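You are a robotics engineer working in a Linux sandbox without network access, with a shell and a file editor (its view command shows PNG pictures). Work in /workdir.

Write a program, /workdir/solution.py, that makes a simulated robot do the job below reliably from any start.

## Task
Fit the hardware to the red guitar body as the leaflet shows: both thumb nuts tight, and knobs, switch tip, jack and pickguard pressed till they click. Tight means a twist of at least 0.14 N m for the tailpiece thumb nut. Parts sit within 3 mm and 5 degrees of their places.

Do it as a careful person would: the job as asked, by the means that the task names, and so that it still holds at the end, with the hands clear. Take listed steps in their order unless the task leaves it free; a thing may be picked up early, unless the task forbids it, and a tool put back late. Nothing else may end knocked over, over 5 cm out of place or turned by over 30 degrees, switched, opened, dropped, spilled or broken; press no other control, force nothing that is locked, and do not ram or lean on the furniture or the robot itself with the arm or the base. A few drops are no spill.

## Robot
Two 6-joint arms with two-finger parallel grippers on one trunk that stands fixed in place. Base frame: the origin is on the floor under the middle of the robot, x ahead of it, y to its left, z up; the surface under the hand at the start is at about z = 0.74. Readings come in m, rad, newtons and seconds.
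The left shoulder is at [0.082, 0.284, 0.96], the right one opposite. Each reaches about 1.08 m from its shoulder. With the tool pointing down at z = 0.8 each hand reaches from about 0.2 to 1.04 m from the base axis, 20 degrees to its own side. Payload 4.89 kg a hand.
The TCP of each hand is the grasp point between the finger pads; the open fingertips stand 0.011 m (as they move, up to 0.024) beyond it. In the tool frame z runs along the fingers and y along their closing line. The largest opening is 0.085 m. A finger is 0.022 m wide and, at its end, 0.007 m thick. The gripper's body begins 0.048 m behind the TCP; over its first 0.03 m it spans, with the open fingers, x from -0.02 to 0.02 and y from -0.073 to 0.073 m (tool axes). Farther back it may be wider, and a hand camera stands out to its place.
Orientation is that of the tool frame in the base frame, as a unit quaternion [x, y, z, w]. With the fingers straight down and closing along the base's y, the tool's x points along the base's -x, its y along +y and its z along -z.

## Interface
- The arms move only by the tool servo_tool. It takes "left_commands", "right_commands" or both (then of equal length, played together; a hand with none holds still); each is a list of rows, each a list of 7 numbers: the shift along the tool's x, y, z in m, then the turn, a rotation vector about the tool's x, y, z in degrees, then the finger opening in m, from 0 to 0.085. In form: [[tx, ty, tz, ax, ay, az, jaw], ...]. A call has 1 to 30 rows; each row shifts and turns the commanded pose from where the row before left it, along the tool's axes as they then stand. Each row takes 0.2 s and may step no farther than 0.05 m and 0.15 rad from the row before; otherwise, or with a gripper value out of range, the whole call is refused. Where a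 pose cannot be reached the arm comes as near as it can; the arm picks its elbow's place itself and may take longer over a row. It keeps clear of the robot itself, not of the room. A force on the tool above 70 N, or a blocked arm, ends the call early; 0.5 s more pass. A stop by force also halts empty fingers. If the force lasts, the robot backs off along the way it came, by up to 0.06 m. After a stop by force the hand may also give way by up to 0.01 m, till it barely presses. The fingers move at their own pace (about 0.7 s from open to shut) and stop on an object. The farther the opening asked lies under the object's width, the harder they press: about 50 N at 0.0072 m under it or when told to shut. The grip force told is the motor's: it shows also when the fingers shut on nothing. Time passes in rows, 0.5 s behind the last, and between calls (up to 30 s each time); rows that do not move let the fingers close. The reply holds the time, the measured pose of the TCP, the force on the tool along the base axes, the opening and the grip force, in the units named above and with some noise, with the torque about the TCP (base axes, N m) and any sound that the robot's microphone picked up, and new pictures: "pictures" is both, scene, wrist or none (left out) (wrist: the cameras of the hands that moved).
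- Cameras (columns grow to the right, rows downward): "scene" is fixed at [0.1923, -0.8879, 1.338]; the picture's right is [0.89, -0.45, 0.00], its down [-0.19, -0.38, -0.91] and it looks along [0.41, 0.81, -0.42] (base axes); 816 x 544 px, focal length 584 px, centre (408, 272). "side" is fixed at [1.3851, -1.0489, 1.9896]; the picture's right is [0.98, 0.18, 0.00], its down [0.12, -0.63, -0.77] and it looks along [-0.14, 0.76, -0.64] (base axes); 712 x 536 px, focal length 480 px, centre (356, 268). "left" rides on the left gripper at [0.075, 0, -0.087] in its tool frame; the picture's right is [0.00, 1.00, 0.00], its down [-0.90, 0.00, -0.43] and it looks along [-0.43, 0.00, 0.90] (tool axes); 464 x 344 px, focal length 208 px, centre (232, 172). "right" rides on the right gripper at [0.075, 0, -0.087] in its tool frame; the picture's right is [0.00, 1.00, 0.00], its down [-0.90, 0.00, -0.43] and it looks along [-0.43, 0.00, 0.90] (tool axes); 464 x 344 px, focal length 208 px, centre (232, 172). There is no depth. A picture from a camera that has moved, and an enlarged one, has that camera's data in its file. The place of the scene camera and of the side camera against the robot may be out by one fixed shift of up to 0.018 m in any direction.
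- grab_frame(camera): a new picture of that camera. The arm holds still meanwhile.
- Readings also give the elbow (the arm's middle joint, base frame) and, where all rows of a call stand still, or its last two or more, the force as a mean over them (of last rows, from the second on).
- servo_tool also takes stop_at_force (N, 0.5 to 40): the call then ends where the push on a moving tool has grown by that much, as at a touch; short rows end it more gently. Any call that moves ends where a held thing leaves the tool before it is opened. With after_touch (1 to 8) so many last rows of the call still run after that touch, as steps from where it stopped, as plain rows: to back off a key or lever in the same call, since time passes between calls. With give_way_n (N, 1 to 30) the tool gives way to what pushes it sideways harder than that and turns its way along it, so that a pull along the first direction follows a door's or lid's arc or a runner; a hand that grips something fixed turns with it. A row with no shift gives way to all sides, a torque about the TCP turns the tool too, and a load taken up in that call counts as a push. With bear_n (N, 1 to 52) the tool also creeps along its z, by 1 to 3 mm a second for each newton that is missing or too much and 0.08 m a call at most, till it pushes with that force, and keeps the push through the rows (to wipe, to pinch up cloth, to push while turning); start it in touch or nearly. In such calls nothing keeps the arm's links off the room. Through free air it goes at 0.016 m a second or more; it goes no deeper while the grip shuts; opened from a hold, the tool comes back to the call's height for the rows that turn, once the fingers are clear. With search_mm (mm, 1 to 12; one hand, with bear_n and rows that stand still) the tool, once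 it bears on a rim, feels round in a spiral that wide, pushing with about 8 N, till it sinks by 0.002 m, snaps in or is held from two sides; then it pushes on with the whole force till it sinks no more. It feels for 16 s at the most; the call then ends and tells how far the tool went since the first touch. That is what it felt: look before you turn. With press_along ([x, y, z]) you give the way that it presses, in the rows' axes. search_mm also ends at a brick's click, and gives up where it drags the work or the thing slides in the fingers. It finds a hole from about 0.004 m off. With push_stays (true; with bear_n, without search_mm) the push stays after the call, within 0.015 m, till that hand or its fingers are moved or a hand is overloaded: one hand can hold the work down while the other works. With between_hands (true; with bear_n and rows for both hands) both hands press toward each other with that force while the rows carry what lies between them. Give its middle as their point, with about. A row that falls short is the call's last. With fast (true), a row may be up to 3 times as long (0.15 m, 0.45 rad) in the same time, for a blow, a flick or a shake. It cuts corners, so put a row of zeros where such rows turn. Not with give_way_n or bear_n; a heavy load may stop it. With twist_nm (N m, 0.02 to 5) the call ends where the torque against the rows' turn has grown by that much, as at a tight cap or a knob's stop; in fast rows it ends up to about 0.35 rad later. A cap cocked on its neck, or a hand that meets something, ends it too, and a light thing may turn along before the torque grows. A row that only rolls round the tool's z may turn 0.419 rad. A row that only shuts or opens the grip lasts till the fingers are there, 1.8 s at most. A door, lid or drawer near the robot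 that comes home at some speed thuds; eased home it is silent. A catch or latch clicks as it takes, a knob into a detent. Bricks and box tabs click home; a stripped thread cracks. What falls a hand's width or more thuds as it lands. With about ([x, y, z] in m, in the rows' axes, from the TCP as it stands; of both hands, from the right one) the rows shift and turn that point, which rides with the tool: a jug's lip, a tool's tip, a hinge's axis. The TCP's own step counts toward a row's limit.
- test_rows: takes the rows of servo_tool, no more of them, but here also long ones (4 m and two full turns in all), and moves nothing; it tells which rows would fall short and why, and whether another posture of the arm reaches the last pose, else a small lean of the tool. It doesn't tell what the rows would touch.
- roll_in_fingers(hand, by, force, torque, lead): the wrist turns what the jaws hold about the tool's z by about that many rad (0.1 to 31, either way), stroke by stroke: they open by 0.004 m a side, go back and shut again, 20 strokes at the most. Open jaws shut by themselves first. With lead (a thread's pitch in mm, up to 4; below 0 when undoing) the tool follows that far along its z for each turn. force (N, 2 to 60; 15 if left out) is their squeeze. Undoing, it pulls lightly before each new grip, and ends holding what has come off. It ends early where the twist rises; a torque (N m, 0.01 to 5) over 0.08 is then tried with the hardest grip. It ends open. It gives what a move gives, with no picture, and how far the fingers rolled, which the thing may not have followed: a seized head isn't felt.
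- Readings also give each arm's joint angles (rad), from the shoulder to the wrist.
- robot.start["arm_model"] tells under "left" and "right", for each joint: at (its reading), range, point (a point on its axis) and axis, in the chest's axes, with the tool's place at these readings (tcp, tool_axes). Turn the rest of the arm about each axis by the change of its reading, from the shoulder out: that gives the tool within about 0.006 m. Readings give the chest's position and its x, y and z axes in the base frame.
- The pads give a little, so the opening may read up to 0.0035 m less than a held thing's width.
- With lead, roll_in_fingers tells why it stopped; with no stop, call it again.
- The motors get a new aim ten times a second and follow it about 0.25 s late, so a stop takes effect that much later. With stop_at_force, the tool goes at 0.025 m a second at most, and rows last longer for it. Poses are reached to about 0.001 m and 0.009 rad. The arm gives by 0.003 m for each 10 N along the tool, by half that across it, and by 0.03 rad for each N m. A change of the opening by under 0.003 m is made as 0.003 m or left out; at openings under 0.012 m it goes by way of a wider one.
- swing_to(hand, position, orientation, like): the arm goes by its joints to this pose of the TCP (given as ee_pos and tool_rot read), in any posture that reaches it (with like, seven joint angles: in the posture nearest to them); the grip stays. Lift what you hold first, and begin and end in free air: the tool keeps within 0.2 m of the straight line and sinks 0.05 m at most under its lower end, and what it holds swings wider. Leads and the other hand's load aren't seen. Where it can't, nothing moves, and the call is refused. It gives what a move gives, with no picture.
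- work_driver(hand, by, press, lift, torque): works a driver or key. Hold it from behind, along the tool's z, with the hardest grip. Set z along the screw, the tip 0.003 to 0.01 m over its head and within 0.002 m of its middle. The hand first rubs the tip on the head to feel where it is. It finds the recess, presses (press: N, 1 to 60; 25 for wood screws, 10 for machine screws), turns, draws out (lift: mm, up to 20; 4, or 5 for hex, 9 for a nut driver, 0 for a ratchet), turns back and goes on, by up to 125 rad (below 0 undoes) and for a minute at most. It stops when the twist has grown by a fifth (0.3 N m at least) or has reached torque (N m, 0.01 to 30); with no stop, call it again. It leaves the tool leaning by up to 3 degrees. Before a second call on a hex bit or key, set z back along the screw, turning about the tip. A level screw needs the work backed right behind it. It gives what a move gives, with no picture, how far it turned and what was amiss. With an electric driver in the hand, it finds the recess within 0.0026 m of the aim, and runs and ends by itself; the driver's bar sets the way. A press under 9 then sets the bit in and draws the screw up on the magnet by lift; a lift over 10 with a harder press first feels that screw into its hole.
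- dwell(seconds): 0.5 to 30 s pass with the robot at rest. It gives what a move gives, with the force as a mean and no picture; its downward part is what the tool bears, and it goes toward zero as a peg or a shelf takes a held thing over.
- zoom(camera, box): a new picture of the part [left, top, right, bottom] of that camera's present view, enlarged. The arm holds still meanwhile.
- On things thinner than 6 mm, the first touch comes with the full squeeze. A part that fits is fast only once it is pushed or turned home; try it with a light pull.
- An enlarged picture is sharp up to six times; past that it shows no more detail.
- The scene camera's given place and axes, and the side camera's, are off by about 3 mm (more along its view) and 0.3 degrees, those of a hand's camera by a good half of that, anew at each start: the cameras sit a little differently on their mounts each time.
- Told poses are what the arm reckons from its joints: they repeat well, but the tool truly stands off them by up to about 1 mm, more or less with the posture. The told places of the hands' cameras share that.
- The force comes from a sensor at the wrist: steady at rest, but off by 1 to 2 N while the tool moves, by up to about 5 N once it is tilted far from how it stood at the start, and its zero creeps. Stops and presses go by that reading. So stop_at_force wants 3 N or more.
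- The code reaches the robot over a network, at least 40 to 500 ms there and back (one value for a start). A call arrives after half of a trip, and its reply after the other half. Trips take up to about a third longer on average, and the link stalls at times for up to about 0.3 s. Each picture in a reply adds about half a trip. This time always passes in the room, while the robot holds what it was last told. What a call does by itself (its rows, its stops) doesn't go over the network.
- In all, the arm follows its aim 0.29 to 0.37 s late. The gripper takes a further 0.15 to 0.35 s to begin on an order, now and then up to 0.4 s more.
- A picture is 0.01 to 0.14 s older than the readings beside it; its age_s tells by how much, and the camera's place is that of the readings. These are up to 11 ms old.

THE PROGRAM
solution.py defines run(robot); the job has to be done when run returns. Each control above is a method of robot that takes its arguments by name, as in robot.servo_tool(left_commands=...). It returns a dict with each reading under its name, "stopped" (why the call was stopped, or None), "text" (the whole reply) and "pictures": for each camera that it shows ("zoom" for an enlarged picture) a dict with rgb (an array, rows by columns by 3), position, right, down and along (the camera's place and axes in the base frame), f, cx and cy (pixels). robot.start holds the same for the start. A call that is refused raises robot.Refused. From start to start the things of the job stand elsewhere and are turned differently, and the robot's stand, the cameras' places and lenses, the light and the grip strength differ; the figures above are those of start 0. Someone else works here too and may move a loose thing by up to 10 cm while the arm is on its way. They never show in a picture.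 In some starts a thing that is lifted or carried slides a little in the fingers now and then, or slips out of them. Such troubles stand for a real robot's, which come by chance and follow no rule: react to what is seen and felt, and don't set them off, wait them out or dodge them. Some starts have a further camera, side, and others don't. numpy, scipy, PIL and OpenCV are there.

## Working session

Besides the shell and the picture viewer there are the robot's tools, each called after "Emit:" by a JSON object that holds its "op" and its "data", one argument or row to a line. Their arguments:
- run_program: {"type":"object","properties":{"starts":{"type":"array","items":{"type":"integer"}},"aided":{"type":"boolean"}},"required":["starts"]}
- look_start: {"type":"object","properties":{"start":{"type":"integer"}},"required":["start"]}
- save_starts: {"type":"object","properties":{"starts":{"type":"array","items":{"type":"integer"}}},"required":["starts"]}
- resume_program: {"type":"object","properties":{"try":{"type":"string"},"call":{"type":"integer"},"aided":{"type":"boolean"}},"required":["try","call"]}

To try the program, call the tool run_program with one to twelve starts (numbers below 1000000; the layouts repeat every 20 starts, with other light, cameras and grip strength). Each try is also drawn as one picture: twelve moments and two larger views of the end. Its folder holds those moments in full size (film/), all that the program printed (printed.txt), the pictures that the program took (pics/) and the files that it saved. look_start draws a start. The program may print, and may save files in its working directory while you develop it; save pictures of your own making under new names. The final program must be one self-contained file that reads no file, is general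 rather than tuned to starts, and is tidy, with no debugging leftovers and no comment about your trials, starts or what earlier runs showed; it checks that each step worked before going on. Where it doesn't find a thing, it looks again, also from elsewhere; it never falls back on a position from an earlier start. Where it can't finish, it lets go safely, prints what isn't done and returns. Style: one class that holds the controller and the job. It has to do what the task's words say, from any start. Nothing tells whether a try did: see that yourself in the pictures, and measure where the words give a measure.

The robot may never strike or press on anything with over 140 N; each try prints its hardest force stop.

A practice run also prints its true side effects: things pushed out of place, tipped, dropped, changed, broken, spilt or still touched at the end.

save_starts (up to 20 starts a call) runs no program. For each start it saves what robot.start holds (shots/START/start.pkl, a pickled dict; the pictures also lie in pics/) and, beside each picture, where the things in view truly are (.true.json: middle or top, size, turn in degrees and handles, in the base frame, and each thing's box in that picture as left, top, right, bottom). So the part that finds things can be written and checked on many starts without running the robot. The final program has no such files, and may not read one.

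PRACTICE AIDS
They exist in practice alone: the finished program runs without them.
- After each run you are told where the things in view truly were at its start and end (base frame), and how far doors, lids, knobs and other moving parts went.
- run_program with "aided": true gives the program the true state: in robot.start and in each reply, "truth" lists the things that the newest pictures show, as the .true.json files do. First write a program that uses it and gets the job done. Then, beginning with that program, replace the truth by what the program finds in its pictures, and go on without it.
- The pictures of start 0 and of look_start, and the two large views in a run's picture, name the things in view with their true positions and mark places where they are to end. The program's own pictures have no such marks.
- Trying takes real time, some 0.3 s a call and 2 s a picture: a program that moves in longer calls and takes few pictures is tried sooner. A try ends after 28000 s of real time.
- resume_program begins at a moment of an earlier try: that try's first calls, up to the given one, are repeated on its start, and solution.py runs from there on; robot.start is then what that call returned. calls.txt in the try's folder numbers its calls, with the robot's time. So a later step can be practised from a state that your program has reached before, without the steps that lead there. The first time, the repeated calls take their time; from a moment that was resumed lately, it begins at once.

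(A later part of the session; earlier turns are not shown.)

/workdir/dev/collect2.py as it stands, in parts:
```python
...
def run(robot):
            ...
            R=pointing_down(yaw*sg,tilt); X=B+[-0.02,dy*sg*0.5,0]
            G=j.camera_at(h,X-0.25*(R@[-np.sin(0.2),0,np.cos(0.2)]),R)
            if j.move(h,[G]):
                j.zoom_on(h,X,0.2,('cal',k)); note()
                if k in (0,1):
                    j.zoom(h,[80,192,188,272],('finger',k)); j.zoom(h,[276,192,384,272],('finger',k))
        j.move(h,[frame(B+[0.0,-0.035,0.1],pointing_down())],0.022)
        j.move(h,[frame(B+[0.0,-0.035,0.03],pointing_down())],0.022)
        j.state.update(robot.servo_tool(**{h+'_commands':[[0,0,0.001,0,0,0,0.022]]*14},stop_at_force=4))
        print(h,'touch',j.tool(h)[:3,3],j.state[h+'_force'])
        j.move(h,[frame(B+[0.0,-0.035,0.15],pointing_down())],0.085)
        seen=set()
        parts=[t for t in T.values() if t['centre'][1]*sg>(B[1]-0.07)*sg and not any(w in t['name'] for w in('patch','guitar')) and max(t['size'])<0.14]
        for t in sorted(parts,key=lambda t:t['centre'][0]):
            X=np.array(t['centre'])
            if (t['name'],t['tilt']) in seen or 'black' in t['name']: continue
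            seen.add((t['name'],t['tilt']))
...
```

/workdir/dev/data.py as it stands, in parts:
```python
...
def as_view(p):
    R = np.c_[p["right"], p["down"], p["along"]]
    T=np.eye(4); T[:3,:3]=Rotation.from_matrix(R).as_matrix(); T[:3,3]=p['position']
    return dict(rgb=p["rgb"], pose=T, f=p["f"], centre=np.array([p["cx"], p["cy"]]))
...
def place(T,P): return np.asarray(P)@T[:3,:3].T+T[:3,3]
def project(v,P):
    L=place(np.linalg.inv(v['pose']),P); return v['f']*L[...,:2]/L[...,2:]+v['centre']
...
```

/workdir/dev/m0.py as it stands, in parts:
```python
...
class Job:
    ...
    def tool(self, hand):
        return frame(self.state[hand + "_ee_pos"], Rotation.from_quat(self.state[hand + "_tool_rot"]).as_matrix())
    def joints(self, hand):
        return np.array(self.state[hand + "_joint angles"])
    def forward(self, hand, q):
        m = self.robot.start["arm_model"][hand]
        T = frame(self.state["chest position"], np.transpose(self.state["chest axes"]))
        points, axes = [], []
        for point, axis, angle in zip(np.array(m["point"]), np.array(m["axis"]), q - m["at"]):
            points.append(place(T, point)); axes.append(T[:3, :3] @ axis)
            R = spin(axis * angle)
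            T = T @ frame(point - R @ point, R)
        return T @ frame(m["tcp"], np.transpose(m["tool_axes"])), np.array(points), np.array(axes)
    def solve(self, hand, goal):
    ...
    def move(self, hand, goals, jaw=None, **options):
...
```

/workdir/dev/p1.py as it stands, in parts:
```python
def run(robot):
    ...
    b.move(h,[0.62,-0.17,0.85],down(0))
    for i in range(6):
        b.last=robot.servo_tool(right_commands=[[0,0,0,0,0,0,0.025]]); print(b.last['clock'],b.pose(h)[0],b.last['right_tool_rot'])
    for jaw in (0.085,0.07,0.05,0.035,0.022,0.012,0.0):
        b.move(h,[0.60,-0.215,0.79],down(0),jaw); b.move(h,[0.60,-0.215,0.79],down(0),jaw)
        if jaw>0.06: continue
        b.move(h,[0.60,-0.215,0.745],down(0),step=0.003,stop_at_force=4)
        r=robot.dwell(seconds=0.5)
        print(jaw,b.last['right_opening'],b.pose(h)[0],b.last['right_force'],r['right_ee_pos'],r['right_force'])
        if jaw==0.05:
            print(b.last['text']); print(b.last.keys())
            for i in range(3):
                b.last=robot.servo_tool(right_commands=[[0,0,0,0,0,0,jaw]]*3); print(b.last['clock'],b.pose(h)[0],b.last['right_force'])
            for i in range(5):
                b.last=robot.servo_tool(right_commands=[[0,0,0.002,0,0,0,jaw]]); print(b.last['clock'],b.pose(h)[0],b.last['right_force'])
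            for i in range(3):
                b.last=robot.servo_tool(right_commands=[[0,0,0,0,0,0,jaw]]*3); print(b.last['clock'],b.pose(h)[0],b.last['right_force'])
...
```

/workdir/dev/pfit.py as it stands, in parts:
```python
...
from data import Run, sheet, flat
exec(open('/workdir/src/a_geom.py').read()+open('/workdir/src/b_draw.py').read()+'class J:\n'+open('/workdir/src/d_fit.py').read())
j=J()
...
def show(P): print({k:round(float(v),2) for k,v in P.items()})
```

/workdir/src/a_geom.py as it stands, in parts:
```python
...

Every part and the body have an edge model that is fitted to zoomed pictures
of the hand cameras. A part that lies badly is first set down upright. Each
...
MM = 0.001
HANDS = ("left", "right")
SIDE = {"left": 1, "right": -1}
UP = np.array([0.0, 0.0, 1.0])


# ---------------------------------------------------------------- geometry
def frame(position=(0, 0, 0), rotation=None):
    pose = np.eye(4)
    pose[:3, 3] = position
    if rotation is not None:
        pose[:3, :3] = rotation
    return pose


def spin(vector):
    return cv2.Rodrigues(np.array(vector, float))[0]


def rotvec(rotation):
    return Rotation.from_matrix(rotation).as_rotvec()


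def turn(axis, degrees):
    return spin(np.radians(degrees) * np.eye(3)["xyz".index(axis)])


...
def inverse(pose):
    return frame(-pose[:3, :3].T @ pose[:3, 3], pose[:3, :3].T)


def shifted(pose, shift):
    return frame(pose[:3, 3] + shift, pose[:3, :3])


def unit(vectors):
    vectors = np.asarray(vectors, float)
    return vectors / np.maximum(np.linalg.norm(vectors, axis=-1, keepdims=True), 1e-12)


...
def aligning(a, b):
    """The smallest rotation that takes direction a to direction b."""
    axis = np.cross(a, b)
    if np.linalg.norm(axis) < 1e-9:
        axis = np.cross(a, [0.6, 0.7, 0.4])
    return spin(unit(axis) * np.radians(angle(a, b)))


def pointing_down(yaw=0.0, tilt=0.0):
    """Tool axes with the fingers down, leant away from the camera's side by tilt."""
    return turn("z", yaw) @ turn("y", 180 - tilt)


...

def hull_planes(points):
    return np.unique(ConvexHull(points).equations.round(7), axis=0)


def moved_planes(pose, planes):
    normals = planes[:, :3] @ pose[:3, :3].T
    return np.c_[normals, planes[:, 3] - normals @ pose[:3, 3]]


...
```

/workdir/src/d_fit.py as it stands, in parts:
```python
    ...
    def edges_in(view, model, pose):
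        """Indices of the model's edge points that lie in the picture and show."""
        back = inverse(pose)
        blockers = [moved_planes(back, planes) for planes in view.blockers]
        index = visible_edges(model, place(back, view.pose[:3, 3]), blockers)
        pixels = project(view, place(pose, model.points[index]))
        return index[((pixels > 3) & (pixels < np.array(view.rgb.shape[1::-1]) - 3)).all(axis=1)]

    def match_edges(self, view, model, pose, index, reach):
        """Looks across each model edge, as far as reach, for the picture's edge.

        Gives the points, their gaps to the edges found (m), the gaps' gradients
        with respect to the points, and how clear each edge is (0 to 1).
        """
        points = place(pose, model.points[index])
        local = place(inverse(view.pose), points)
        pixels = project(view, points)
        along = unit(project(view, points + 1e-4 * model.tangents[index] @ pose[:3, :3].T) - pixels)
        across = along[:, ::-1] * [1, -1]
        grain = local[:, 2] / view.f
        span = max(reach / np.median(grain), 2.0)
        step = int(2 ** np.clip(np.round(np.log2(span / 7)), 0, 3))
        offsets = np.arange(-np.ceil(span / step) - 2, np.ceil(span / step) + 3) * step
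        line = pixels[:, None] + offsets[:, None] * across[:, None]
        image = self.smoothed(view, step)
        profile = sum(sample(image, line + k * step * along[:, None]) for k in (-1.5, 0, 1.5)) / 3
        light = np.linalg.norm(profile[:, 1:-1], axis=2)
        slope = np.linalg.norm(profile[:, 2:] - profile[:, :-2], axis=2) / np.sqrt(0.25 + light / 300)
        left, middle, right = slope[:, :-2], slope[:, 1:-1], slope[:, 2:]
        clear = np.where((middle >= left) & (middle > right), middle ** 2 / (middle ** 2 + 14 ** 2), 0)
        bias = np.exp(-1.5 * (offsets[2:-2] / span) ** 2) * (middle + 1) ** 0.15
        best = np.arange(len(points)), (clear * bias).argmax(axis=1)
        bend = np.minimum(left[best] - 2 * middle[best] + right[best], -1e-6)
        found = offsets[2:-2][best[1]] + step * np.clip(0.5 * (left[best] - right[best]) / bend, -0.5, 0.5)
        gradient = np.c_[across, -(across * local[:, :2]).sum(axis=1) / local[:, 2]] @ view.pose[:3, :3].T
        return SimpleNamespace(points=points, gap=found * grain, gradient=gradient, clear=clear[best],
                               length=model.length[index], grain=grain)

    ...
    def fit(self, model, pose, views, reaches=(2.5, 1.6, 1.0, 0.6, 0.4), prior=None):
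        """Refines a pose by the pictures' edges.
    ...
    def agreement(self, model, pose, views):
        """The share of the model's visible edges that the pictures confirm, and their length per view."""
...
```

```bash
cd /workdir && git init -q 2>/dev/null; cp src/b_draw.py dev/old_b_draw.py; cp src/d_fit.py dev/old_d_fit.py; cp src/a_geom.py dev/old_a_geom.py
sed -i "s#/workdir/src/a_geom.py#/workdir/dev/old_a_geom.py#; s#/workdir/src/b_draw.py#/workdir/dev/old_b_draw.py#; s#/workdir/src/d_fit.py#/workdir/dev/old_d_fit.py#" dev/pfit.py
git mv -k src/d_fit.py src/e_fit.py 2>/dev/null; [ -f src/d_fit.py ] && mv src/d_fit.py src/e_fit.py
cat > src/b_draw.py <<'E'


# ---------------------------------------------------------------- drawing tools

def circle(diameter, at=(0, 0), sides=None):
    sides = sides or (32 if diameter > 10 else 16)
    around = np.arange(sides) * 2 * np.pi / sides
    return np.c_[np.cos(around), np.sin(around)] * diameter / 2 + at


def oblong(length, width, radius=0.0, at=(0, 0)):
    corners = np.array([[1, 1], [-1, 1], [-1, -1], [1, -1]]) * [length / 2 - radius, width / 2 - radius]
    if not radius:
        return corners + at
    steps = 6 if length > 95 else 3
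    arcs = [(k + np.linspace(0, 1, steps + 1)) * np.pi / 2 for k in range(4)]
    return np.vstack([c + radius * np.c_[np.cos(a), np.sin(a)] for c, a in zip(corners, arcs)]) + at


def at_height(outline, z):
    return np.c_[outline, np.full(len(outline), float(z))]


def solid(*levels, sharp=None):
    """A body through outlines given as (z, outline) from below; sharp lists the rims that show."""
    rings = [at_height(outline, z) for z, outline in levels]
    ahead = [np.roll(ring, -1, axis=0) for ring in rings]
    walls = [unit(np.cross(ahead[i] - rings[i], rings[i + 1] - rings[i])) for i in range(len(rings) - 1)]
    faces = [np.tile(-UP, (len(rings[0]), 1))] + walls + [np.tile(UP, (len(rings[0]), 1))]
    sharp = (0, len(rings) - 1) if sharp is None else sharp
    edges = [(ring, ahead[i], faces[i], faces[i + 1], np.full(len(ring), i in sharp))
             for i, ring in enumerate(rings)]
    for i, wall in enumerate(walls):
        before = np.roll(wall, 1, axis=0)
        edges.append((rings[i], rings[i + 1], before, wall, (before * wall).sum(axis=1) < 0.6))
    return SimpleNamespace(edges=edges, corners=np.vstack(rings))


def block(outline, low, high, sharp=None):
    return solid((low, outline), (high, outline), sharp=sharp)


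def rod(diameter, low, high, at=(0, 0), sides=None, sharp=None):
    return block(circle(diameter, at, sides), low, high, sharp)


def lathed(*levels, sharp=None):
    """A round body through (z, diameter) pairs."""
    return solid(*[(z, circle(diameter, sides=32)) for z, diameter in levels], sharp=sharp)


def mark(outline, z, facing=1):
    """An outline that shows on a flat face, as the mouth of a hole does."""
    ring = at_height(outline, z)
    normal = np.tile(facing * UP, (len(ring), 1))
    edges = [(ring, np.roll(ring, -1, axis=0), normal, normal, np.ones(len(ring), bool))]
    return SimpleNamespace(edges=edges, corners=None)


def pocket(outline, sides=None):
    """The rim of a cavity in the face z = 0, or its first few sides."""
    ring = at_height(outline, 0)
    ahead = np.roll(ring, -1, axis=0)
    edge = (ring, ahead, np.tile(UP, (len(ring), 1)), unit(np.cross(UP, ahead - ring)), np.ones(len(ring), bool))
    return SimpleNamespace(edges=[tuple(column[:sides] for column in edge)], corners=None)


def placed(piece, rotation, shift=(0, 0, 0)):
    pose = frame(shift, rotation)
    edges = [(place(pose, start), place(pose, end), first @ rotation.T, second @ rotation.T, crease)
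             for start, end, first, second, crease in piece.edges]
    return SimpleNamespace(edges=edges, corners=None if piece.corners is None else place(pose, piece.corners))


def edge_model(pieces, spacing=1.0):
    """Points along all edges of a drawing, each with its direction and its two faces."""
    columns = []
    for owner, piece in enumerate(pieces):
        for start, end, first, second, crease in piece.edges:
            length = np.linalg.norm(end - start, axis=1)
            count = np.ceil(length / spacing - 0.2).astype(int).clip(1)
            k = np.repeat(np.arange(len(start)), count)
            share = np.concatenate([(np.arange(n) + 0.5) / n for n in count])[:, None]
            columns.append(((start[k] + share * (end - start)[k]) * MM, unit(end - start)[k], first[k],
                            second[k], crease[k], (length / count)[k] * MM, np.full(len(k), owner)))
    names = ("points", "tangents", "first", "second", "crease", "length", "owner")
    model = SimpleNamespace(**{n: np.concatenate(c) for n, c in zip(names, zip(*columns))})
    model.solids = {i: convex(p.corners * MM) for i, p in enumerate(pieces) if p.corners is not None}
    return model


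def visible_edges(model, eye, blockers=()):
    """Indices of the model's points that show as edges from the eye (model axes)."""
    sight = unit(eye - model.points)
    first, second = (sight * model.first).sum(axis=1), (sight * model.second).sum(axis=1)
    shows = ((first > 0) != (second > 0)) | (model.crease & (np.minimum(first, second) > 0.15))
    shows &= np.abs((sight * model.tangents).sum(axis=1)) < 0.97
    index = np.flatnonzero(shows)
    for owner, shape in model.solids.items():
        index = index[(model.owner[index] == owner) | ~hidden(model.points[index], eye, shape, -0.15 * MM)]
    for shape in blockers:
        index = index[~hidden(model.points[index], eye, shape, 0.5 * MM)]
    return index


def skin_of(model, spacing=1.5 * MM):
    """Points all over the surface of a model's solids."""
    points = [model.points[np.isin(model.owner, list(model.solids))][::2]]
    for shape in model.solids.values():
        low, high = shape.corners.min(axis=0), shape.corners.max(axis=0)
        grid = lattice(low + 0.2 * MM, high - 0.2 * MM, spacing)
        depth = (grid @ shape.planes[:, :3].T + shape.planes[:, 3]).max(axis=1)
        points.append(grid[(depth <= 0) & (depth > -spacing)])
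    return np.vstack(points)


# ---------------------------------------------------------------- the hand

def fingertip_reach(opening):
    """How far the fingertips stand beyond the TCP."""
    return np.sqrt(0.057 ** 2 - (opening / 2 - 0.006) ** 2) - 0.0331


def hand_boxes(opening):
    """The hand as boxes (low corner, high corner) in tool axes; the first four are the fingers."""
    inner, tip = opening / 2 / MM, fingertip_reach(opening) / MM
    halves = [((-11, inner, tip - 37.5), (11, inner + 7, tip)),
              ((-8, inner + 7, tip - 37.5), (8, inner + 13.5, tip - 6)),
              ((-20, inner, tip - 62), (20, inner + 33, tip - 37))]
    boxes = [np.sort(np.array(half) * [1, sign, 1], axis=0) for half in halves for sign in (1, -1)]
    wide = 64 + inner / 4
    boxes += [((-20, -wide, -86), (20, wide, -48)), ((-56, -45, -135), (38, 45, -86)),
              ((38, -16, -135), (100, 16, -84)), ((-46, -46, -240), (46, 46, -135))]
    return np.array(boxes, float) * MM


def hand_points(opening):
    """Points on the fingers' lower ends, close together, and on the rest of the hand, farther apart."""
    boxes = hand_boxes(opening)
    fingers = [box_skin(np.maximum(low, high - [1, 1, 0.021]), high, 3.6 * MM) for low, high in boxes[:4]]
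    return np.vstack(fingers), np.vstack([box_skin(low, high, 14 * MM) for low, high in boxes[4:]])


def pad_drawing():
    """The two finger pads at the largest opening, in tool axes."""
    arc = np.linspace(0, np.pi / 2, 5)
    corner = np.c_[6.3 + 4.65 * np.cos(arc), 5.95 + 4.65 * np.sin(arc)]
    profile = np.vstack([[(10.95, -26.7)], corner, corner[::-1] * [-1, 1], [(-10.95, -26.7)]])
    pad = solid((42.7, profile), (44.3, profile), (49.4, profile), sharp=(1, 2))
    return [placed(pad, np.array([[1.0, 0, 0], [0, 0, sign], [0, 1, 0]])) for sign in (1, -1)]
E
python3 - <<'E'
s=open('/workdir/src/a_geom.py').read()
s=s[:s.index('def hull_planes')]+'''def lattice(low, high, spacing):
    axes = [np.linspace(a, b, int(np.ceil((b - a) / spacing)) + 1) for a, b in zip(low, high)]
    return np.stack(np.meshgrid(*axes), axis=-1).reshape(-1, len(axes))


def box_skin(low, high, spacing):
    grid = lattice(low, high, spacing)
    return grid[(np.isclose(grid, low) | np.isclose(grid, high)).any(axis=1)]


def convex(corners):
    centre = (corners.min(axis=0) + corners.max(axis=0)) / 2
    return SimpleNamespace(corners=corners, centre=centre, radius=np.linalg.norm(corners - centre, axis=1).max(),
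                           planes=np.unique(ConvexHull(corners).equations.round(7), axis=0))


def moved(pose, shape):
    normals = shape.planes[:, :3] @ pose[:3, :3].T
    return SimpleNamespace(centre=place(pose, shape.centre), radius=shape.radius,
                           planes=np.c_[normals, shape.planes[:, 3] - normals @ pose[:3, 3]])


def hidden(points, eye, shape, margin=0.0):
    """Which points a convex shape, grown by margin, hides from the eye."""
    rays, offset = unit(points - eye), shape.centre - eye
    result = offset @ offset - (rays @ offset) ** 2 < (shape.radius + 2 * abs(margin)) ** 2
    normals, levels = shape.planes[:, :3], shape.planes[:, 3] - margin
    start = points[result] @ normals.T + levels
    rate = normals @ eye + levels - start
    cut = -start / np.where(np.abs(rate) < 1e-12, 1e-12, rate)
    enter = np.where(rate < 0, cut, 0.0).max(axis=1)
    leave = np.where(rate > -1e-12, cut, 1.0).min(axis=1)
    result[result] = np.maximum(enter, 0) < np.minimum(leave, 1)
    return result
'''
s=s.replace("UP = np.array([0.0, 0.0, 1.0])\n","UP = np.array([0.0, 0.0, 1.0])\nOPEN = 0.085\n")
open('/workdir/src/a_geom.py','w').write(s)
s=open('/workdir/src/e_fit.py').read()
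s=s.replace("blockers = [moved_planes(back, planes) for planes in view.blockers]","blockers = [moved(back, shape) for shape in view.blockers]")
open('/workdir/src/e_fit.py','w').write(s)
E
cat > src/c_parts.py <<'E'


# ---------------------------------------------------------------- the guitar and its hardware
# The body's axes: x toward the neck, y away from the control cavity, z = 0 on its face.

BOARD_LEVEL, TABLE_LEVEL = -38 * MM, -47 * MM
BOARD_OUTLINE = oblong(800, 320, at=(11, -20))
FIXTURES = [(oblong(30, 29, at=(291, -45)), 13), (oblong(9, 25, at=(310, -119)), 17),
            (oblong(9, 25, at=(342, -119)), 17)]
BODY_OUTLINE = np.array([
    (-169, 0), (-165, -68), (-152, -102), (-130, -124), (-96, -130), (-48, -126), (0, -116), (48, -106),
    (136, -110), (156, -102), (161, -86), (143, -64), (146, -45), (172, -34), (174, -4), (172, 30),
    (186, 58), (189, 78), (160, 95), (132, 102), (88, 97), (48, 87), (24, 89), (-12, 102), (-52, 120),
    (-84, 125), (-112, 122), (-136, 110), (-156, 84), (-167, 52)], float)
GUARD_OUTLINE = np.array([
    (-59.5, 17.4), (-58.9, 10.8), (-55.1, 3.6), (-50.2, -2.1), (-43.8, -6.8), (-35.2, -11.2), (-25.9, -14.7),
    (-15.3, -18.0), (-5.2, -20.3), (8.1, -22.5), (25.5, -24.0), (39.1, -23.8), (47.1, -22.9), (55.2, -21.0),
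    (60.3, -17.7), (61.5, -13.8), (60.2, -7.2), (56.0, 4.4), (55.9, 14.8), (54.5, 19.2), (49.4, 22.3),
    (40.7, 23.8), (29.0, 24.4), (-2.5, 24.1), (-31.4, 24.6), (-45.1, 24.2), (-56.1, 22.0)])
STRINGS = (np.arange(6) - 2.5) * 10.22
SHAFTS, LEVER = (-45, -12, 21), 50


def body_drawing():
    pieces = [pocket(oblong(34.7, 84.6, 6.15, (x, 0))) for x in (-3.9, 86.2)]
    pieces += [pocket(oblong(114.5, 21.5, at=(-69.1, -89))), pocket(oblong(44, 51.9, at=(136.4, 0)), 3),
               mark(circle(16, (-142, -20)), 0), mark(circle(4.7, (44.2, -71.1)), 0),
               mark(circle(4.7, (104.3, -71.1)), 0)]
    for sign in (1, -1):
        post, stud = (-44, 37.05 * sign), (-88, 41.1 * sign)
        pieces += [mark(circle(16.4, post), 5.1), rod(3.7, 5.1, 14.7, post, sharp=()),
                   mark(circle(14.3, stud), 3.2), rod(5.9, 3.2, 21.3, stud, sharp=())]
    return pieces


def part_drawings():
    """Each kind of part upright about its middle, with its length along x."""
    case = oblong(84.6, 34.6, 6.8)
    pickup = [solid((-12.25, oblong(82, 32, 5.5)), (-10.9, case), (11.65, case), (12.25, oblong(83.4, 33.4, 6.2)),
                    sharp=(1, 3))] + [mark(circle(4.8, (x, 0)), 13.1) for x in STRINGS]
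    bar = oblong(87, 13, 4)
    bridge = [solid((-6.5, bar), (1.4, bar), (2.4, oblong(85, 11, 3)), sharp=(0,))]
    bridge += [solid((2.4, oblong(9.05, 5.8, at=(x, 0))), (6.2, oblong(9.05, 0.3, at=(x, 0))), sharp=(0,))
               for x in STRINGS]
    bar = oblong(99.7, 17.5, 7.7)
    tailpiece = [solid((-5.8, bar), (3.8, bar), (5.7, oblong(96.5, 14.3, 6.1)), sharp=(0,))]
    guard = [block(GUARD_OUTLINE, 5.5, 8, sharp=(1,))]
    for sign in (1, -1):
        bridge += [mark(circle(4.15, (37.07 * sign, 0)), z, facing) for z, facing in ((2.4, 1), (-6.5, -1))]
        tailpiece += [mark(circle(6.45, (41.1 * sign, 0)), z, facing) for z, facing in ((5.7, 1), (-5.6, -1))]
        tailpiece += [placed(mark(circle(2.4, (x, 0), 8), 8.75), turn("x", 90 * sign)) for x in STRINGS]
        peg = (30 * sign, 0)
        guard += [mark(circle(5.85, peg), 8.4), rod(9, -1, 5.5, peg, sharp=(0,)), rod(4.8, -8.5, -1, peg, sharp=())]
    nut = [lathed((-5.5, 19.7), (-4.75, 21.2), (4.75, 21.2), (5.5, 19.7)),
           mark(circle(6.55), 5.5), mark(circle(6.55), -5.5, -1)]
    jack = [rod(15.75, -13.5, 4.35, sharp=(0,)), lathed((4.35, 32), (6.5, 32), (7.5, 19), sharp=(0,)),
            rod(17.1, 7.5, 13.45, sides=6), mark(circle(6.15), 13.45)]
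    plate = [block(oblong(113.6, 20.4), -15.3, -1.5, sharp=(0,)), block(oblong(131.8, 29.4, 12.9), -1.5, 0, sharp=(1,)),
             rod(9.85, 0, 6.35, (LEVER, 0), sharp=(1,)), rod(3.1, 6.35, 14.7, (LEVER, 0), sharp=(1,))]
    plate += [rod(5.7, 2, 14, (x, 0), sharp=(1,)) for x in SHAFTS]
    knob = [lathed((-8, 21.15), (-3.3, 22.3), (6.6, 20.15), (8, 17.15)), mark(circle(6.2), -8, -1)]
    tip = [lathed((-7.85, 10.45), (-5.65, 11.8), (4.9, 11.8), (7.85, 6.15)), mark(circle(3.55), -7.85, -1)]
    return {"black pickup": pickup, "cream pickup": pickup, "bridge": bridge, "tailpiece": tailpiece,
            "thumb nut": nut, "jack": jack, "control plate": plate, "knob": knob, "switch tip": tip,
            "pickguard": guard}


def pinch(rotation, middle, width, span, length=0.0, step=0.0, cost=0.0):
    """Where the pads may close on a part: along the y of these axes, about middle.

    They meet it between the heights in span, over length along x; the second
    pad's place lies higher than the first's by step.
    """
    patch = lattice((-length / 2, 0, span[0]), (length / 2, 0, span[1]), 2.0)
    return SimpleNamespace(pose=frame(np.array(middle) * MM, rotation), width=width * MM, cost=cost,
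                           patches=[(patch + sign * step / 2 * UP) * MM for sign in (1, -1)],
                           offsets=(0,) if length else (0, 3, -3, 6, -6))


def bar_pinches(width, span, places, thickness=None):
    """Across a bar's sides and, for one that lies on its side, across its top and bottom."""
    pinches = [pinch(np.eye(3), (x, 0, 0), width, span, 24, cost=abs(x) / 25) for x in places]
    if thickness:
        low, high = thickness
        pinches += [pinch(turn("x", 90), (x, 0, (low + high) / 2), high - low, (2 - width / 2, width / 2 - 2), 24,
                          cost=2 + abs(x) / 25) for x in places]
    return pinches


def round_pinches(width, span, cost=0.0):
    return [pinch(turn("z", around), (0, 0, 0), width, span, cost=cost) for around in range(0, 180, 15)]


def guard_pinches():
    """Across the pickguard's long edges, also askew, since one of them mostly rests on the table."""
    pinches = []
    for x, skew in itertools.product((-28, -20, -10, 0, 12, 25), range(-40, 41, 5)):
        curved = np.interp(min(x + 11, 30), *GUARD_OUTLINE[1:12].T)
        width, lean = 24.3 - curved, np.radians(skew)
        pinches.append(pinch(turn("x", skew), (x, (24.3 + curved) / 2, 6.75),
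                             width * np.cos(lean) + 2.5 * abs(np.sin(lean)), (-1, 1), 16,
                             width * np.sin(lean), abs(x - 10) / 25 + abs(skew) / 6))
    return pinches


def grip_table(pinches, skin):
    """All tool poses, in the part's axes, in which the pads get a fair bite on it."""
    rows = []
    for spot in pinches:
        tip, boxes = fingertip_reach(spot.width), hand_boxes(spot.width + 1.6 * MM)[:7]
        for lean, side in itertools.product(range(0, 360, 15), (0, 180)):
            axes = turn("y", lean) @ turn("z", side)
            patches = [patch @ axes for patch in spot.patches]
            nearest = max(patch[:, 2].min() for patch in patches)
            shifts = np.array([(x * MM, 0, nearest + depth * MM - tip) for x in spot.offsets
                               for depth in (2, 2.7, 3.5, 4.5, 5.5, 7, 9, 12)])
            inside = [patch - shifts[:, None] for patch in patches]
            bites = np.min([np.minimum(np.minimum(tip - p[..., 2], 0.012 - np.abs(p[..., 0])),
                                       p[..., 2] - tip + 0.036).max(axis=1) for p in inside], axis=0)
            points = place(inverse(spot.pose), skin) @ axes
            points = points[(np.abs(points[:, 1]) > spot.width / 2 + 0.8 * MM) | (points[:, 2] < nearest - 0.03)]
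            local = (points[::3] - shifts[:, None])[:, :, None]
            struck = ((local > boxes[:, 0]) & (local < boxes[:, 1])).all(axis=3).any(axis=(1, 2))
            for shift, bite in zip(shifts[~struck], bites[~struck]):
                if bite > 1.5 * MM:
                    rows.append((spot.pose @ frame(axes @ shift, axes), spot.width,
                                 spot.cost + 12 * MM / min(bite, 9 * MM) + abs(shift[0]) / 0.02))
    return SimpleNamespace(**dict(zip(("pose", "width", "cost"), map(np.array, zip(*rows)))))


def catalogue():
    """The kinds of part. entry is the way from the first touch to the seat; turns are its symmetries."""
    half = [np.eye(3), turn("z", 180)]
    pickup = dict(pinches=bar_pinches(34.3, (-10, 11.5), (0, 12, -12, 22, -22), (-12.25, 13)), turns=half, entry=16)
    hexagon = [pinch(turn("z", around), (0, 0, 0), 14.8, (8, 13.4), 6) for around in (0, 60, 120)]
    kinds = {
        "black pickup": pickup, "cream pickup": pickup,
        "bridge": dict(pinches=bar_pinches(13, (-6, 1.5), (0, 10, -10, 20, -20), (-6.5, 6.3)), turns=half, entry=9.6),
        "tailpiece": dict(pinches=bar_pinches(17.6, (-5, 3.7), (0, 10, -10, 20, -20), (-5.5, 5.5)), turns=half,
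                          entry=18),
        "thumb nut": dict(pinches=round_pinches(21, (-4.7, 4.7)), turns=[np.eye(3), turn("x", 180)], entry=7,
                          round=True),
        "jack": dict(pinches=hexagon + round_pinches(32, (4.4, 6.4), 2) + round_pinches(15.7, (-13, 0), 2),
                     entry=18, round=True, clicks=True),
        "control plate": dict(pinches=bar_pinches(29.2, (-1.5, 0), (0, 15, -15, 30, -30), (-15.3, 15)), entry=14),
        "knob": dict(pinches=round_pinches(22, (-7, 4)), entry=12, round=True, clicks=True),
        "switch tip": dict(pinches=round_pinches(11.8, (-5.6, 4.9)), entry=8, round=True, clicks=True),
        "pickguard": dict(pinches=guard_pinches(), entry=7.5, clicks=True)}
    for name, drawing in part_drawings().items():
        model = edge_model(drawing)
        given = {"turns": [np.eye(3)], "round": False, "clicks": False, "grips": None, **kinds[name]}
        corners = np.vstack([shape.corners for shape in model.solids.values()])
        kinds[name] = SimpleNamespace(name=name, drawing=drawing, model=model, skin=skin_of(model), corners=corners,
                                      radius=np.linalg.norm(corners, axis=1).max(), **given)
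    return kinds


def leaflet():
    """The steps in their order: the kind of part and its seat, in the body's axes."""
    across, plate = turn("z", 90), np.array([-69.1, -89, 1.5])
    seats = [("black pickup", (-3.9, 0, -4), across), ("cream pickup", (86.2, 0, -4), across),
             ("bridge", (-44, 0, 11.6), across), ("tailpiece", (-88, 0, 8.8), across),
             ("thumb nut", (-88, 41.1, 19.8), None), ("thumb nut", (-88, -41.1, 19.8), None),
             ("jack", (-142, -20, -4.35), None), ("control plate", plate, None)]
    seats += [("knob", plate + (x, 0, 10.5), None) for x in SHAFTS]
    seats += [("switch tip", plate + (LEVER, 0, 14.3), None), ("pickguard", (74.25, -71.1, 1), None)]
    return [(name, frame(np.array(position) * MM, rotation)) for name, position, rotation in seats]
E
cat > src/d_robot.py <<'E'


class GuitarJob:
    """Controls both arms and does the job. A step that goes wrong raises RuntimeError and is tried anew."""

    def __init__(self, robot):
        self.robot = robot
        self.state = dict(robot.start)
        self.jaw = dict.fromkeys(HANDS, OPEN)
        self.held = dict.fromkeys(HANDS)
        self.mount = {hand: inverse(self.tool(hand)) @ self.camera_pose(robot.start["pictures"][hand])
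                      for hand in HANDS}
        self.lens = {hand: robot.start["pictures"][hand] for hand in HANDS}
        self.correction = {hand: np.eye(4) for hand in HANDS}
        self.kinds = catalogue()
        self.steps = [SimpleNamespace(kind=self.kinds[name], seat=seat, part=None) for name, seat in leaflet()]
        self.loose = []
        self.body = self.bench = self.terrain = None
        self.clicks = 0

    # ------------------------------------------------------------ the arms

    def call(self, control, **arguments):
        try:
            reply = getattr(self.robot, control)(**arguments)
        except self.robot.Refused as refusal:
            raise RuntimeError(f"{control} was refused: {refusal}") from refusal
        self.state.update(reply)
        return reply

    def tool(self, hand):
        return frame(self.state[hand + "_ee_pos"], Rotation.from_quat(self.state[hand + "_tool_rot"]).as_matrix())

    def opening(self, hand):
        return float(np.clip(self.state[hand + "_opening"], 0, OPEN))

    def shoulder(self, hand):
        return self.forward(hand, self.robot.start["arm_model"][hand]["at"])[1][0]

    def forward(self, hand, joints):
        """The tool's pose at these joint angles, and a point on each joint's axis with its direction."""
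        arm = self.robot.start["arm_model"][hand]
        link = frame(self.state["chest position"], np.transpose(self.state["chest axes"]))
        points, axes = [], []
        for point, axis, change in zip(np.array(arm["point"]), np.array(arm["axis"]), np.subtract(joints, arm["at"])):
            points.append(place(link, point))
            axes.append(link[:3, :3] @ axis)
            rotation = spin(axis * change)
            link = link @ frame(point - rotation @ point, rotation)
        return link @ frame(arm["tcp"], np.transpose(arm["tool_axes"])), np.array(points), np.array(axes)

    def solve(self, hand, goal):
        """Joint angles for a tool pose, well inside their ranges and away from singular postures, or None."""
        arm = self.robot.start["arm_model"][hand]
        low, high = np.transpose(arm["range"])
        joints = np.array(arm["at"])
        pose, points, axes = self.forward(hand, joints)
        if np.linalg.norm(goal[:3, 3] - 0.24 * goal[:3, 2] - points[0]) > 1.03:
            return None
        x = pose[:3, :3].T @ aligning(goal[:3, 2], pose[:3, 2]) @ goal[:3, 0]
        joints[6] += np.arctan2(x[1], x[0]) * np.sign(axes[6] @ pose[:3, 2])
        for _ in range(20):
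            pose, points, axes = self.forward(hand, joints)
            error = np.r_[goal[:3, 3] - pose[:3, 3], 0.3 * rotvec(goal[:3, :3] @ pose[:3, :3].T)]
            if np.linalg.norm(error) < 0.3 * MM:
                joints[6] = (joints[6] + np.pi) % (2 * np.pi) - np.pi
                inside = np.all((high == low) | ((joints > low + 0.15) & (joints < high - 0.15)))
                return joints if inside and joints[3] > 0.25 and 0.45 < joints[5] < np.pi - 0.45 else None
            jacobian = np.c_[np.cross(axes, pose[:3, 3] - points), 0.3 * axes].T
            step = jacobian.T @ np.linalg.solve(jacobian @ jacobian.T + 1e-5 * np.eye(6), error)
            joints = joints + step * min(1, 0.5 / np.abs(step).max())
            joints[3] = max(joints[3], 0.1)
        return None

    def servo(self, hand, poses, rest=0, **options):
        """Runs the tool through poses, one a row, and then rests; stops early where a call is stopped."""
        path = [self.tool(hand)] + list(poses)
        steps = [inverse(a) @ b for a, b in zip(path, path[1:])] + [np.eye(4)] * rest
        rows = [[*step[:3, 3].tolist(), *np.degrees(rotvec(step[:3, :3])).tolist(), float(self.jaw[hand])]
                for step in steps]
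        for first in range(0, len(rows), 30):
            reply = self.call("servo_tool", **{hand + "_commands": rows[first:first + 30]}, **options)
            if reply["stopped"]:
                break
        return reply

    @staticmethod
    def line(start, goal, pace):
        """Poses along the straight way to the goal, at most pace apart."""
        shift, turned = goal[:3, 3] - start[:3, 3], rotvec(goal[:3, :3] @ start[:3, :3].T)
        count = int(max(np.linalg.norm(shift) / pace, np.linalg.norm(turned) / 0.13)) + 1
        return [frame(start[:3, 3] + share * shift, spin(share * turned) @ start[:3, :3])
                for share in np.arange(1, count + 1) / count]

    def go(self, hand, poses, rest=1):
        """Moves through free air and makes sure that the tool got there."""
        reply = self.servo(hand, poses, rest)
        if reply["stopped"]:
            raise RuntimeError(f"the {hand} hand was stopped: {reply['stopped']}")
        if self.missed(hand, poses[-1]) > 6 * MM:
            self.servo(hand, self.line(self.tool(hand), poses[-1], 0.02), 2)
            if self.missed(hand, poses[-1]) > 6 * MM:
                raise RuntimeError(f"the {hand} hand fell short of its goal")

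    def missed(self, hand, goal):
        error = inverse(self.tool(hand)) @ goal
        return np.linalg.norm(error[:3, 3]) + 0.05 * np.linalg.norm(rotvec(error[:3, :3]))

    def glide(self, hand, goal, pace=0.02):
        self.go(hand, self.line(self.tool(hand), goal, pace))

    def settle(self, hand, goal):
        """Brings the tool exactly to a nearby goal."""
        for _ in range(4):
            self.go(hand, self.line(self.tool(hand), goal, 0.01), rest=3)
            if self.missed(hand, goal) < 0.25 * MM:
                break

    def feel(self, hand, goal, force, pace=1 * MM):
        """Creeps toward the goal and tells whether a touch ended the move."""
        reply = self.servo(hand, self.line(self.tool(hand), goal, pace), rest=1, stop_at_force=force)
        return bool(reply["stopped"])

    def set_jaw(self, hand, opening):
        self.jaw[hand] = float(np.clip(opening, 0, OPEN))
        self.servo(hand, [], rest=3)

    def travel(self, hand, goal, margin=12 * MM):
        """Goes to the goal over everything on the way, no higher than need be."""
        start, joints = self.tool(hand), np.array(self.state[hand + "_joint angles"])
        target = self.solve(hand, goal)
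        if target is None:
            raise RuntimeError(f"the {hand} hand cannot reach its goal")
        shift = goal[:3, 3] - start[:3, 3]
        count = int(max(np.linalg.norm(shift) / 0.04, np.abs(target - joints).max() / 0.13)) + 1
        while True:
            path = [frame(start[:3, 3] + share * shift, self.forward(hand, joints + share * (target - joints))[0][:3, :3])
                    for share in np.arange(1, count) / count] + [goal]
            if max(np.linalg.norm(rotvec(a[:3, :3].T @ b[:3, :3])) for a, b in zip([start] + path, path)) < 0.145:
                break
            count += 1 + count // 5
        probes = np.array([pose for a, b in zip([start] + path, path) for pose in self.line(a, b, 0.01)])
        lack = margin - self.room_on_way(hand, probes)
        if lack.max() > 0:
            level = (probes[:, 2, 3] + lack).max()
            first, *across = [shifted(pose, max(level - pose[2, 3], 0) * UP) for pose in [start] + path]
            path = self.line(start, first, 0.025) + across + self.line(across[-1], goal, 0.025)
        self.go(hand, path, rest=2)

    def park(self, hand):
        """Takes the empty hand up and out to its own side."""
        goal = frame((0.42, 0.56 * SIDE[hand], self.bench[2, 3] + 0.25), pointing_down())
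        if self.missed(hand, goal) > 0.02:
            self.travel(hand, goal, 0.04)

    def use(self, hand):
        self.park(HANDS[1 - HANDS.index(hand)])

    # ------------------------------------------------------------ the hand cameras

    @staticmethod
    def camera_pose(picture):
        axes = np.c_[picture["right"], picture["down"], picture["along"]]
        return frame(picture["position"], Rotation.from_matrix(axes).as_matrix())

    def camera(self, hand, tool):
        """The hand's camera at a tool pose, without a picture."""
        lens = self.lens[hand]
        return SimpleNamespace(pose=tool @ self.mount[hand] @ self.correction[hand], f=lens["f"],
                               centre=np.array([lens["cx"], lens["cy"]]), size=np.array(lens["rgb"].shape[1::-1]))

    def zoom(self, hand, box):
        picture = self.call("zoom", camera=hand, box=[int(round(side)) for side in box])["pictures"]["zoom"]
        told = self.camera_pose(picture)
        tool = told @ inverse(self.mount[hand])
        blockers = [moved(tool, convex(lattice(low, high, 1.0))) for low, high in hand_boxes(self.opening(hand))[:7]]
        return SimpleNamespace(rgb=picture["rgb"], pose=told @ self.correction[hand], f=picture["f"],
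                               centre=np.array([picture["cx"], picture["cy"]]), tool=tool, hand=hand,
                               blockers=blockers, blurred={})

    def zoom_on(self, hand, points, border=6 * MM):
        """An enlarged picture that takes in these points, with a border round them."""
        camera = self.camera(hand, self.tool(hand))
        pixels = project(camera, points).clip(0, camera.size)
        low, high = pixels.min(axis=0), pixels.max(axis=0)
        extent = high - low + 2 * border * camera.f / np.linalg.norm(np.mean(points, axis=0) - camera.pose[:3, 3])
        half = camera.size / 2 * np.clip((extent / camera.size).max(), 1 / 6, 1)
        middle = ((low + high) / 2).clip(half, camera.size - half)
        return self.zoom(hand, np.r_[middle - half, middle + half])

    def calibrate(self, hand):
        """Finds how the camera sits on its mount from where it sees the open finger pads."""
        pads = edge_model(pad_drawing())
        tool = self.tool(hand)
        views = [self.zoom_on(hand, place(tool, shape.corners), 4 * MM) for shape in pads.solids.values()]
        camera = self.mount[hand] @ self.correction[hand]
        for view in views:
            view.pose, view.blockers = np.eye(4), []
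        centred = SimpleNamespace(**{**vars(pads), "points": place(inverse(camera), pads.points)})
        for name in ("tangents", "first", "second"):
            setattr(centred, name, getattr(pads, name) @ camera[:3, :3])
        centred.solids = {owner: moved(inverse(camera), shape) for owner, shape in pads.solids.items()}
        prior = (np.eye(4), np.eye(3), (2, 2, 2, 0.12, 0.12, 0.12))
        seeds = [frame((x * MM, y * MM, 0)) for x, y in ((0, 0), (2.5, 0), (-2.5, 0), (0, 2.5), (0, -2.5))]
        fits = [self.fit(centred, seed, views, (2.5, 1.6, 1, 0.6, 0.4, 0.25), prior) for seed in seeds]
        scores = [self.agreement(centred, pose, views)[0] for pose in fits]
        if max(scores) > 0.55:
            self.correction[hand] = self.correction[hand] @ inverse(fits[int(np.argmax(scores))])
        return max(scores) > 0.55
E
cat > dev/lib.py <<'E'
import sys,glob,time,pickle; sys.path.insert(0,'/workdir/dev')
import data
from data import Run, sheet
exec(compile(''.join(open(f).read() for f in sorted(glob.glob('/workdir/src/*.py'))),'sol','exec'))
E
python3 - <<'E'
exec(open('/workdir/dev/lib.py').read())
t=time.time(); K=catalogue(); print(time.time()-t)
for n,k in K.items():
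    t=time.time(); g=grip_table(k.pinches,k.skin); print(n,len(k.model.points),len(k.skin),len(g.cost),round(time.time()-t,2))
print([len(p) for p in hand_points(0.03)])
E
```

```text
0.08147048950195312
black pickup 1428 5782 3840 0.16
cream pickup 1428 5782 3840 0.16
bridge 1220 2650 3820 0.1
tailpiece 1254 3103 3820 0.12
thumb nut 704 890 23040 0.18
jack 1408 2298 28420 1.12
control plate 2308 8990 3518 0.35
knob 832 1132 22848 0.19
switch tip 720 702 22992 0.18
pickguard 1389 7794 25878 4.16
[488, 860]
```

```bash
cd /workdir && python3 - <<'E'
s=open('src/d_robot.py').read()
a=s.index("        pads = edge_model(pad_drawing())"); b=s.index("        prior = (np.eye(4)")
s=s[:a]+'''        back = inverse(self.mount[hand] @ self.correction[hand])
        pads = edge_model([placed(pad, back[:3, :3], back[:3, 3] / MM) for pad in pad_drawing()])
        camera = self.camera(hand, self.tool(hand))
        views = [self.zoom_on(hand, place(camera.pose, shape.corners), 4 * MM) for shape in pads.solids.values()]
        for view in views:
            view.pose, view.blockers = np.eye(4), []
'''+s[b:].replace("centred","pads")
open('src/d_robot.py','w').write(s)
s=open('src/c_parts.py').read()
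s=s.replace('''        given = {"turns": [np.eye(3)], "round": False, "clicks": False, "grips": None, **kinds[name]}
''','''        given = {"turns": [np.eye(3)], "round": False, "clicks": False, "steady": 30, **kinds[name]}
        skin = skin_of(model)
''').replace('''model=model, skin=skin_of(model), corners=corners,
                                      radius=np.linalg.norm(corners, axis=1).max(), **given)''','''model=model, skin=skin, corners=corners,
                                      radius=np.linalg.norm(corners, axis=1).max(),
                                      grips=grip_table(given["pinches"], skin), **given)''')
s=s.replace("entry=18, round=True, clicks=True","entry=18, round=True, clicks=True, steady=10").replace("entry=8, round=True, clicks=True","entry=8, round=True, clicks=True, steady=10").replace("(-15.3, 15)), entry=14)","(-15.3, 15)), entry=14,\n                              steady=20)")
s=s.replace('''    """The kinds of part. entry is the way from the first touch to the seat; turns are its symmetries."""''','''    """The kinds of part.

    entry is the way from the first touch to the seat, turns are the part's
    symmetries, and steady is the lean (degrees) from which it falls back upright.
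    """''')
open('src/c_parts.py','w').write(s)
E
cat > src/g_plan.py <<'E'

    # ------------------------------------------------------------ the room on the table

    @staticmethod
    def cells(points):
        """The terrain map's rows and columns, one a millimetre, under these points."""
        index = np.rint((np.asarray(points)[..., :2] - MAP_CORNER) / MM).astype(int).clip(0, MAP_SIZE - 1)
        return index[..., 0], index[..., 1]

    def map_terrain(self, without=None):
        """Maps the height of all that is known on the table, but for one part."""
        level = self.bench[2, 3]
        heights = np.full(MAP_SIZE, level + TABLE_LEVEL, np.float32)
        slabs = [(self.bench, BOARD_OUTLINE, BOARD_LEVEL)]
        slabs += [(self.bench, outline, BOARD_LEVEL + height * MM) for outline, height in FIXTURES]
        for pose, outline, top in slabs + [(self.body, BODY_OUTLINE, 0.0)]:
            rows, columns = self.cells(place(pose, at_height(outline, 0) * MM))
            cv2.fillPoly(heights, [np.c_[columns, rows].astype(np.int32)], float(level + top))
        ground = heights.copy()
        fittings = shifted(self.body, (level - self.body[2, 3]) * UP)
        clouds = [self.clutter, place(fittings, self.body_skin)]
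        clouds += [place(part.pose, part.kind.skin) for part in self.loose if part is not without]
        clouds += [place(fittings @ step.fitted, step.kind.skin) for step in self.steps if step.fitted is not None]
        points = np.vstack(clouds)
        np.maximum.at(heights, self.cells(points), points[:, 2].astype(np.float32))
        near, wide, far = (cv2.dilate(heights, np.ones((size, size), np.uint8)) for size in (3, 7, 19))
        self.terrain = SimpleNamespace(ground=ground, near=near, wide=wide, far=far)

    def height_over(self, heights, poses, points):
        """For each pose, how far the lowest of the points placed by it lies above a map."""
        lows = []
        for first in range(0, len(poses), 500):
            some = poses[first:first + 500]
            world = points @ some[:, :3, :3].transpose(0, 2, 1) + some[:, None, :3, 3]
            lows.append((world[..., 2] - heights[self.cells(world)]).min(axis=1))
        return np.concatenate(lows)

    def room(self, tools, opening, wide=False):
        """The clearance under the hand at each tool pose."""
        fingers, rest = hand_points(opening)
        return np.minimum(self.height_over(self.terrain.wide if wide else self.terrain.near, tools, fingers),
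                          self.height_over(self.terrain.far, tools, rest) - 3 * MM)

    def room_on_way(self, hand, tools):
        """The clearance of the hand and its load in passing, with an allowance for parts not seen yet."""
        held = self.held[hand]
        points = np.vstack(hand_points(held.width if held else max(self.jaw[hand], self.opening(hand))))
        if held:
            points = np.vstack([points, place(held.pose, held.kind.skin[::4])])
        return self.height_over(np.maximum(self.terrain.far, self.bench[2, 3] - 0.01), tools, points)

    def way_is_free(self, tool, opening, direction):
        tools = np.array([shifted(tool, direction * far) for far in (0.005, 0.012, 0.022, 0.04)])
        return self.room(tools, opening).min() > 0

    def can_reach(self, hand, *tools):
        for tool in tools:
            key = (hand, *np.rint(tool[:3, 3] / 0.008), *np.rint(tool[:3, ::2].ravel() / 0.06))
            if key not in self.reachable:
                self.reachable[key] = self.solve(hand, tool) is not None
            if not self.reachable[key]:
                return False
        return True

    # ------------------------------------------------------------ choosing grips

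    @staticmethod
    def lean_cost(tools):
        lean = np.degrees(np.arccos(np.clip(-tools[..., 2, 2], -1, 1)))
        return np.where(lean < 62, lean / 25 + (lean / 45) ** 4, np.inf)

    def yaw_cost(self, hand, tools):
        """Favours the camera on the robot's side of the hand."""
        outward = unit((tools[..., :3, 3] - self.shoulder(hand))[..., :2])
        return 0.4 * (1 + (tools[..., :2, 0] * outward).sum(axis=-1))

    def pick_options(self, part):
        """The grips for which there is room round the part: their indices, tool poses, openings and costs."""
        grips = part.kind.grips
        gap = self.height_over(self.terrain.ground, part.pose[None], part.kind.skin)[0]
        tools = shifted(part.pose, -gap * UP if abs(gap) < 3 * MM else 0) @ grips.pose
        costs = grips.cost + self.lean_cost(tools)
        spreads = np.zeros(len(costs))
        for width in np.unique(grips.width.round(3)):
            index = np.flatnonzero((grips.width.round(3) == width) & np.isfinite(costs))
            if len(index):
                pads = np.vstack([lattice(*box, 1.0) for box in hand_boxes(width)[:4]])
                index = index[self.height_over(self.terrain.ground, tools[index], pads) > 0.4 * MM]
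            for extra, wide, cost in ((14, True, 0), (8, True, 0.7), (8, False, 2), (4, False, 4)):
                if len(index):
                    free = self.room(tools[index], width + extra * MM, wide) > 0.4 * MM
                    spreads[index[free]] = width + extra * MM
                    costs[index[free]] += cost
                    index = index[~free]
        for tool in part.failed:
            alike = (np.einsum("nij,ij->n", tools[:, :3, :3], tool[:3, :3]) > 2.9)
            costs[alike & (np.linalg.norm(tools[:, :3, 3] - tool[:3, 3], axis=1) < 0.012)] += 3
        index = np.flatnonzero(spreads)
        return index, tools[index], spreads[index], costs[index]

    def seat_of(self, step):
        """Where the step's part belongs, in the body's axes; knobs and tip go by the plate as it was fitted."""
        plate = next(other for other in self.steps if other.kind.name == "control plate")
        if step.kind.name in ("knob", "switch tip") and plate.fitted is not None:
            return plate.fitted @ inverse(plate.seat) @ step.seat
        return step.seat

    def seating(self, hand, step, grip, width):
        """The best way round to seat a part held by this grip: (cost, turn, way left at release), or None."""
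        kind = step.kind
        spins = [turn("z", around) for around in range(0, 360, 15)] if kind.round else [np.eye(3)]
        turns = np.array([frame(rotation=one @ other) for one in spins for other in kind.turns])
        body = shifted(self.body, (self.bench[2, 3] - self.body[2, 3]) * UP)
        tools = body @ self.seat_of(step) @ turns @ grip
        costs = self.lean_cost(tools) + self.yaw_cost(hand, tools)
        if kind.name == "thumb nut":
            centred = np.linalg.norm(inverse(grip)[:2, 3]) < 1.5 * MM
            costs[(tools[:, 2, 2] > -np.cos(np.radians(4))) | (not centred)] = np.inf
        index = np.flatnonzero(np.isfinite(costs))
        if not len(index):
            return None
        short = np.maximum(0.5 * MM - self.room(tools[index], width + 6 * MM), 0)
        costs = costs[index] + short / (2 * MM) + (self.room(tools[index], width + 6 * MM, True) + short < 0)
        for k in np.argsort(costs):
            tool = tools[index[k]]
            if short[k] < 0.35 * kind.entry * MM and self.can_reach(hand, tool, shifted(tool, 0.04 * UP)):
                return SimpleNamespace(cost=costs[k], turn=turns[index[k]], short=short[k])
        return None

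    def attitudes(self, kind, grips, widths, lying):
        """For each grip the best way to set the part down: its pose over a floor at z = 0, and the cost.

        The part ends upright or, if lying is set, on its side. It may be let go
        leaning a little, or just above the floor, where the fingers need the room.
        """
        ups = [UP, -UP][:1 + (kind.name == "thumb nut")]
        if lying:
            sides = unit(np.cross(grips[:, :3, 1], UP)) if kind.round else np.array([0.0, 1, 0])
            ups = [sides, -sides]
        corners = np.vstack([lattice(*box, 1.0) for box in hand_boxes(np.median(widths) + 4 * MM)])
        corners[32:] += 0.006 * np.sign(corners[32:]) * [1, 1, 0]
        best = np.full(len(grips), np.inf), np.tile(np.eye(4), (len(grips), 1, 1))
        for up, lean in itertools.product(ups, range(0, kind.steady + 1, 10)):
            up = np.broadcast_to(up, (len(grips), 3))
            toward = unit(-grips[:, :3, 2] + up * (up * grips[:, :3, 2]).sum(axis=1, keepdims=True) + 1e-6)
            z = unit(up * np.cos(np.radians(lean)) + toward * np.sin(np.radians(lean)))
            x = unit(np.cross(grips[:, :3, 1], z))
            poses = np.tile(np.eye(4), (len(grips), 1, 1))
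            poses[:, :3, :3] = np.stack([x, np.cross(z, x), z], axis=1)
            poses[:, 2, 3] = -(z @ kind.corners.T).min(axis=1)
            tools = poses @ grips
            drop = np.maximum(0.8 * MM - (tools[:, 2, :3] @ corners.T).min(axis=1) - tools[:, 2, 3], 0)
            poses[:, 2, 3] += drop
            costs = self.lean_cost(tools) + 2 * lean / kind.steady + np.where(drop < 0.012, drop / (1.2 * MM), np.inf)
            better = costs < best[0]
            best[0][better], best[1][better] = costs[better], poses[better]
        return best

    def landing_spots(self, part, step):
        """Free places on the board from which one hand can take the part to its seat, nearest first."""
        spots = place(self.bench, at_height(lattice((-370, -165), (390, 125), 15), BOARD_LEVEL / MM) * MM)
        uneven = np.abs(self.terrain.near - spots[0, 2]) > 1 * MM
        space = cv2.distanceTransform((~uneven).astype(np.uint8), cv2.DIST_L2, 5)[self.cells(spots)] * MM
        costs = np.linalg.norm(spots - part.pose[:3, 3], axis=1) + 6 * np.maximum(part.kind.radius + 0.03 - space, 0)
        seat = (self.body @ step.seat)[:3, 3]
        for hand in HANDS:
            shoulder = self.shoulder(hand)
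            if np.linalg.norm((seat - shoulder)[:2]) < UPRIGHT_REACH:
                costs = costs - 1.0 * (np.linalg.norm((spots - shoulder)[:, :2], axis=1) < UPRIGHT_REACH - 0.02)
        costs = np.maximum(costs, costs - np.floor(costs))  if False else costs
        return spots[np.argsort(costs)][space[np.argsort(costs)] > min(part.kind.radius, 0.025) + 4 * MM]
E
```

```text
(no output)
```

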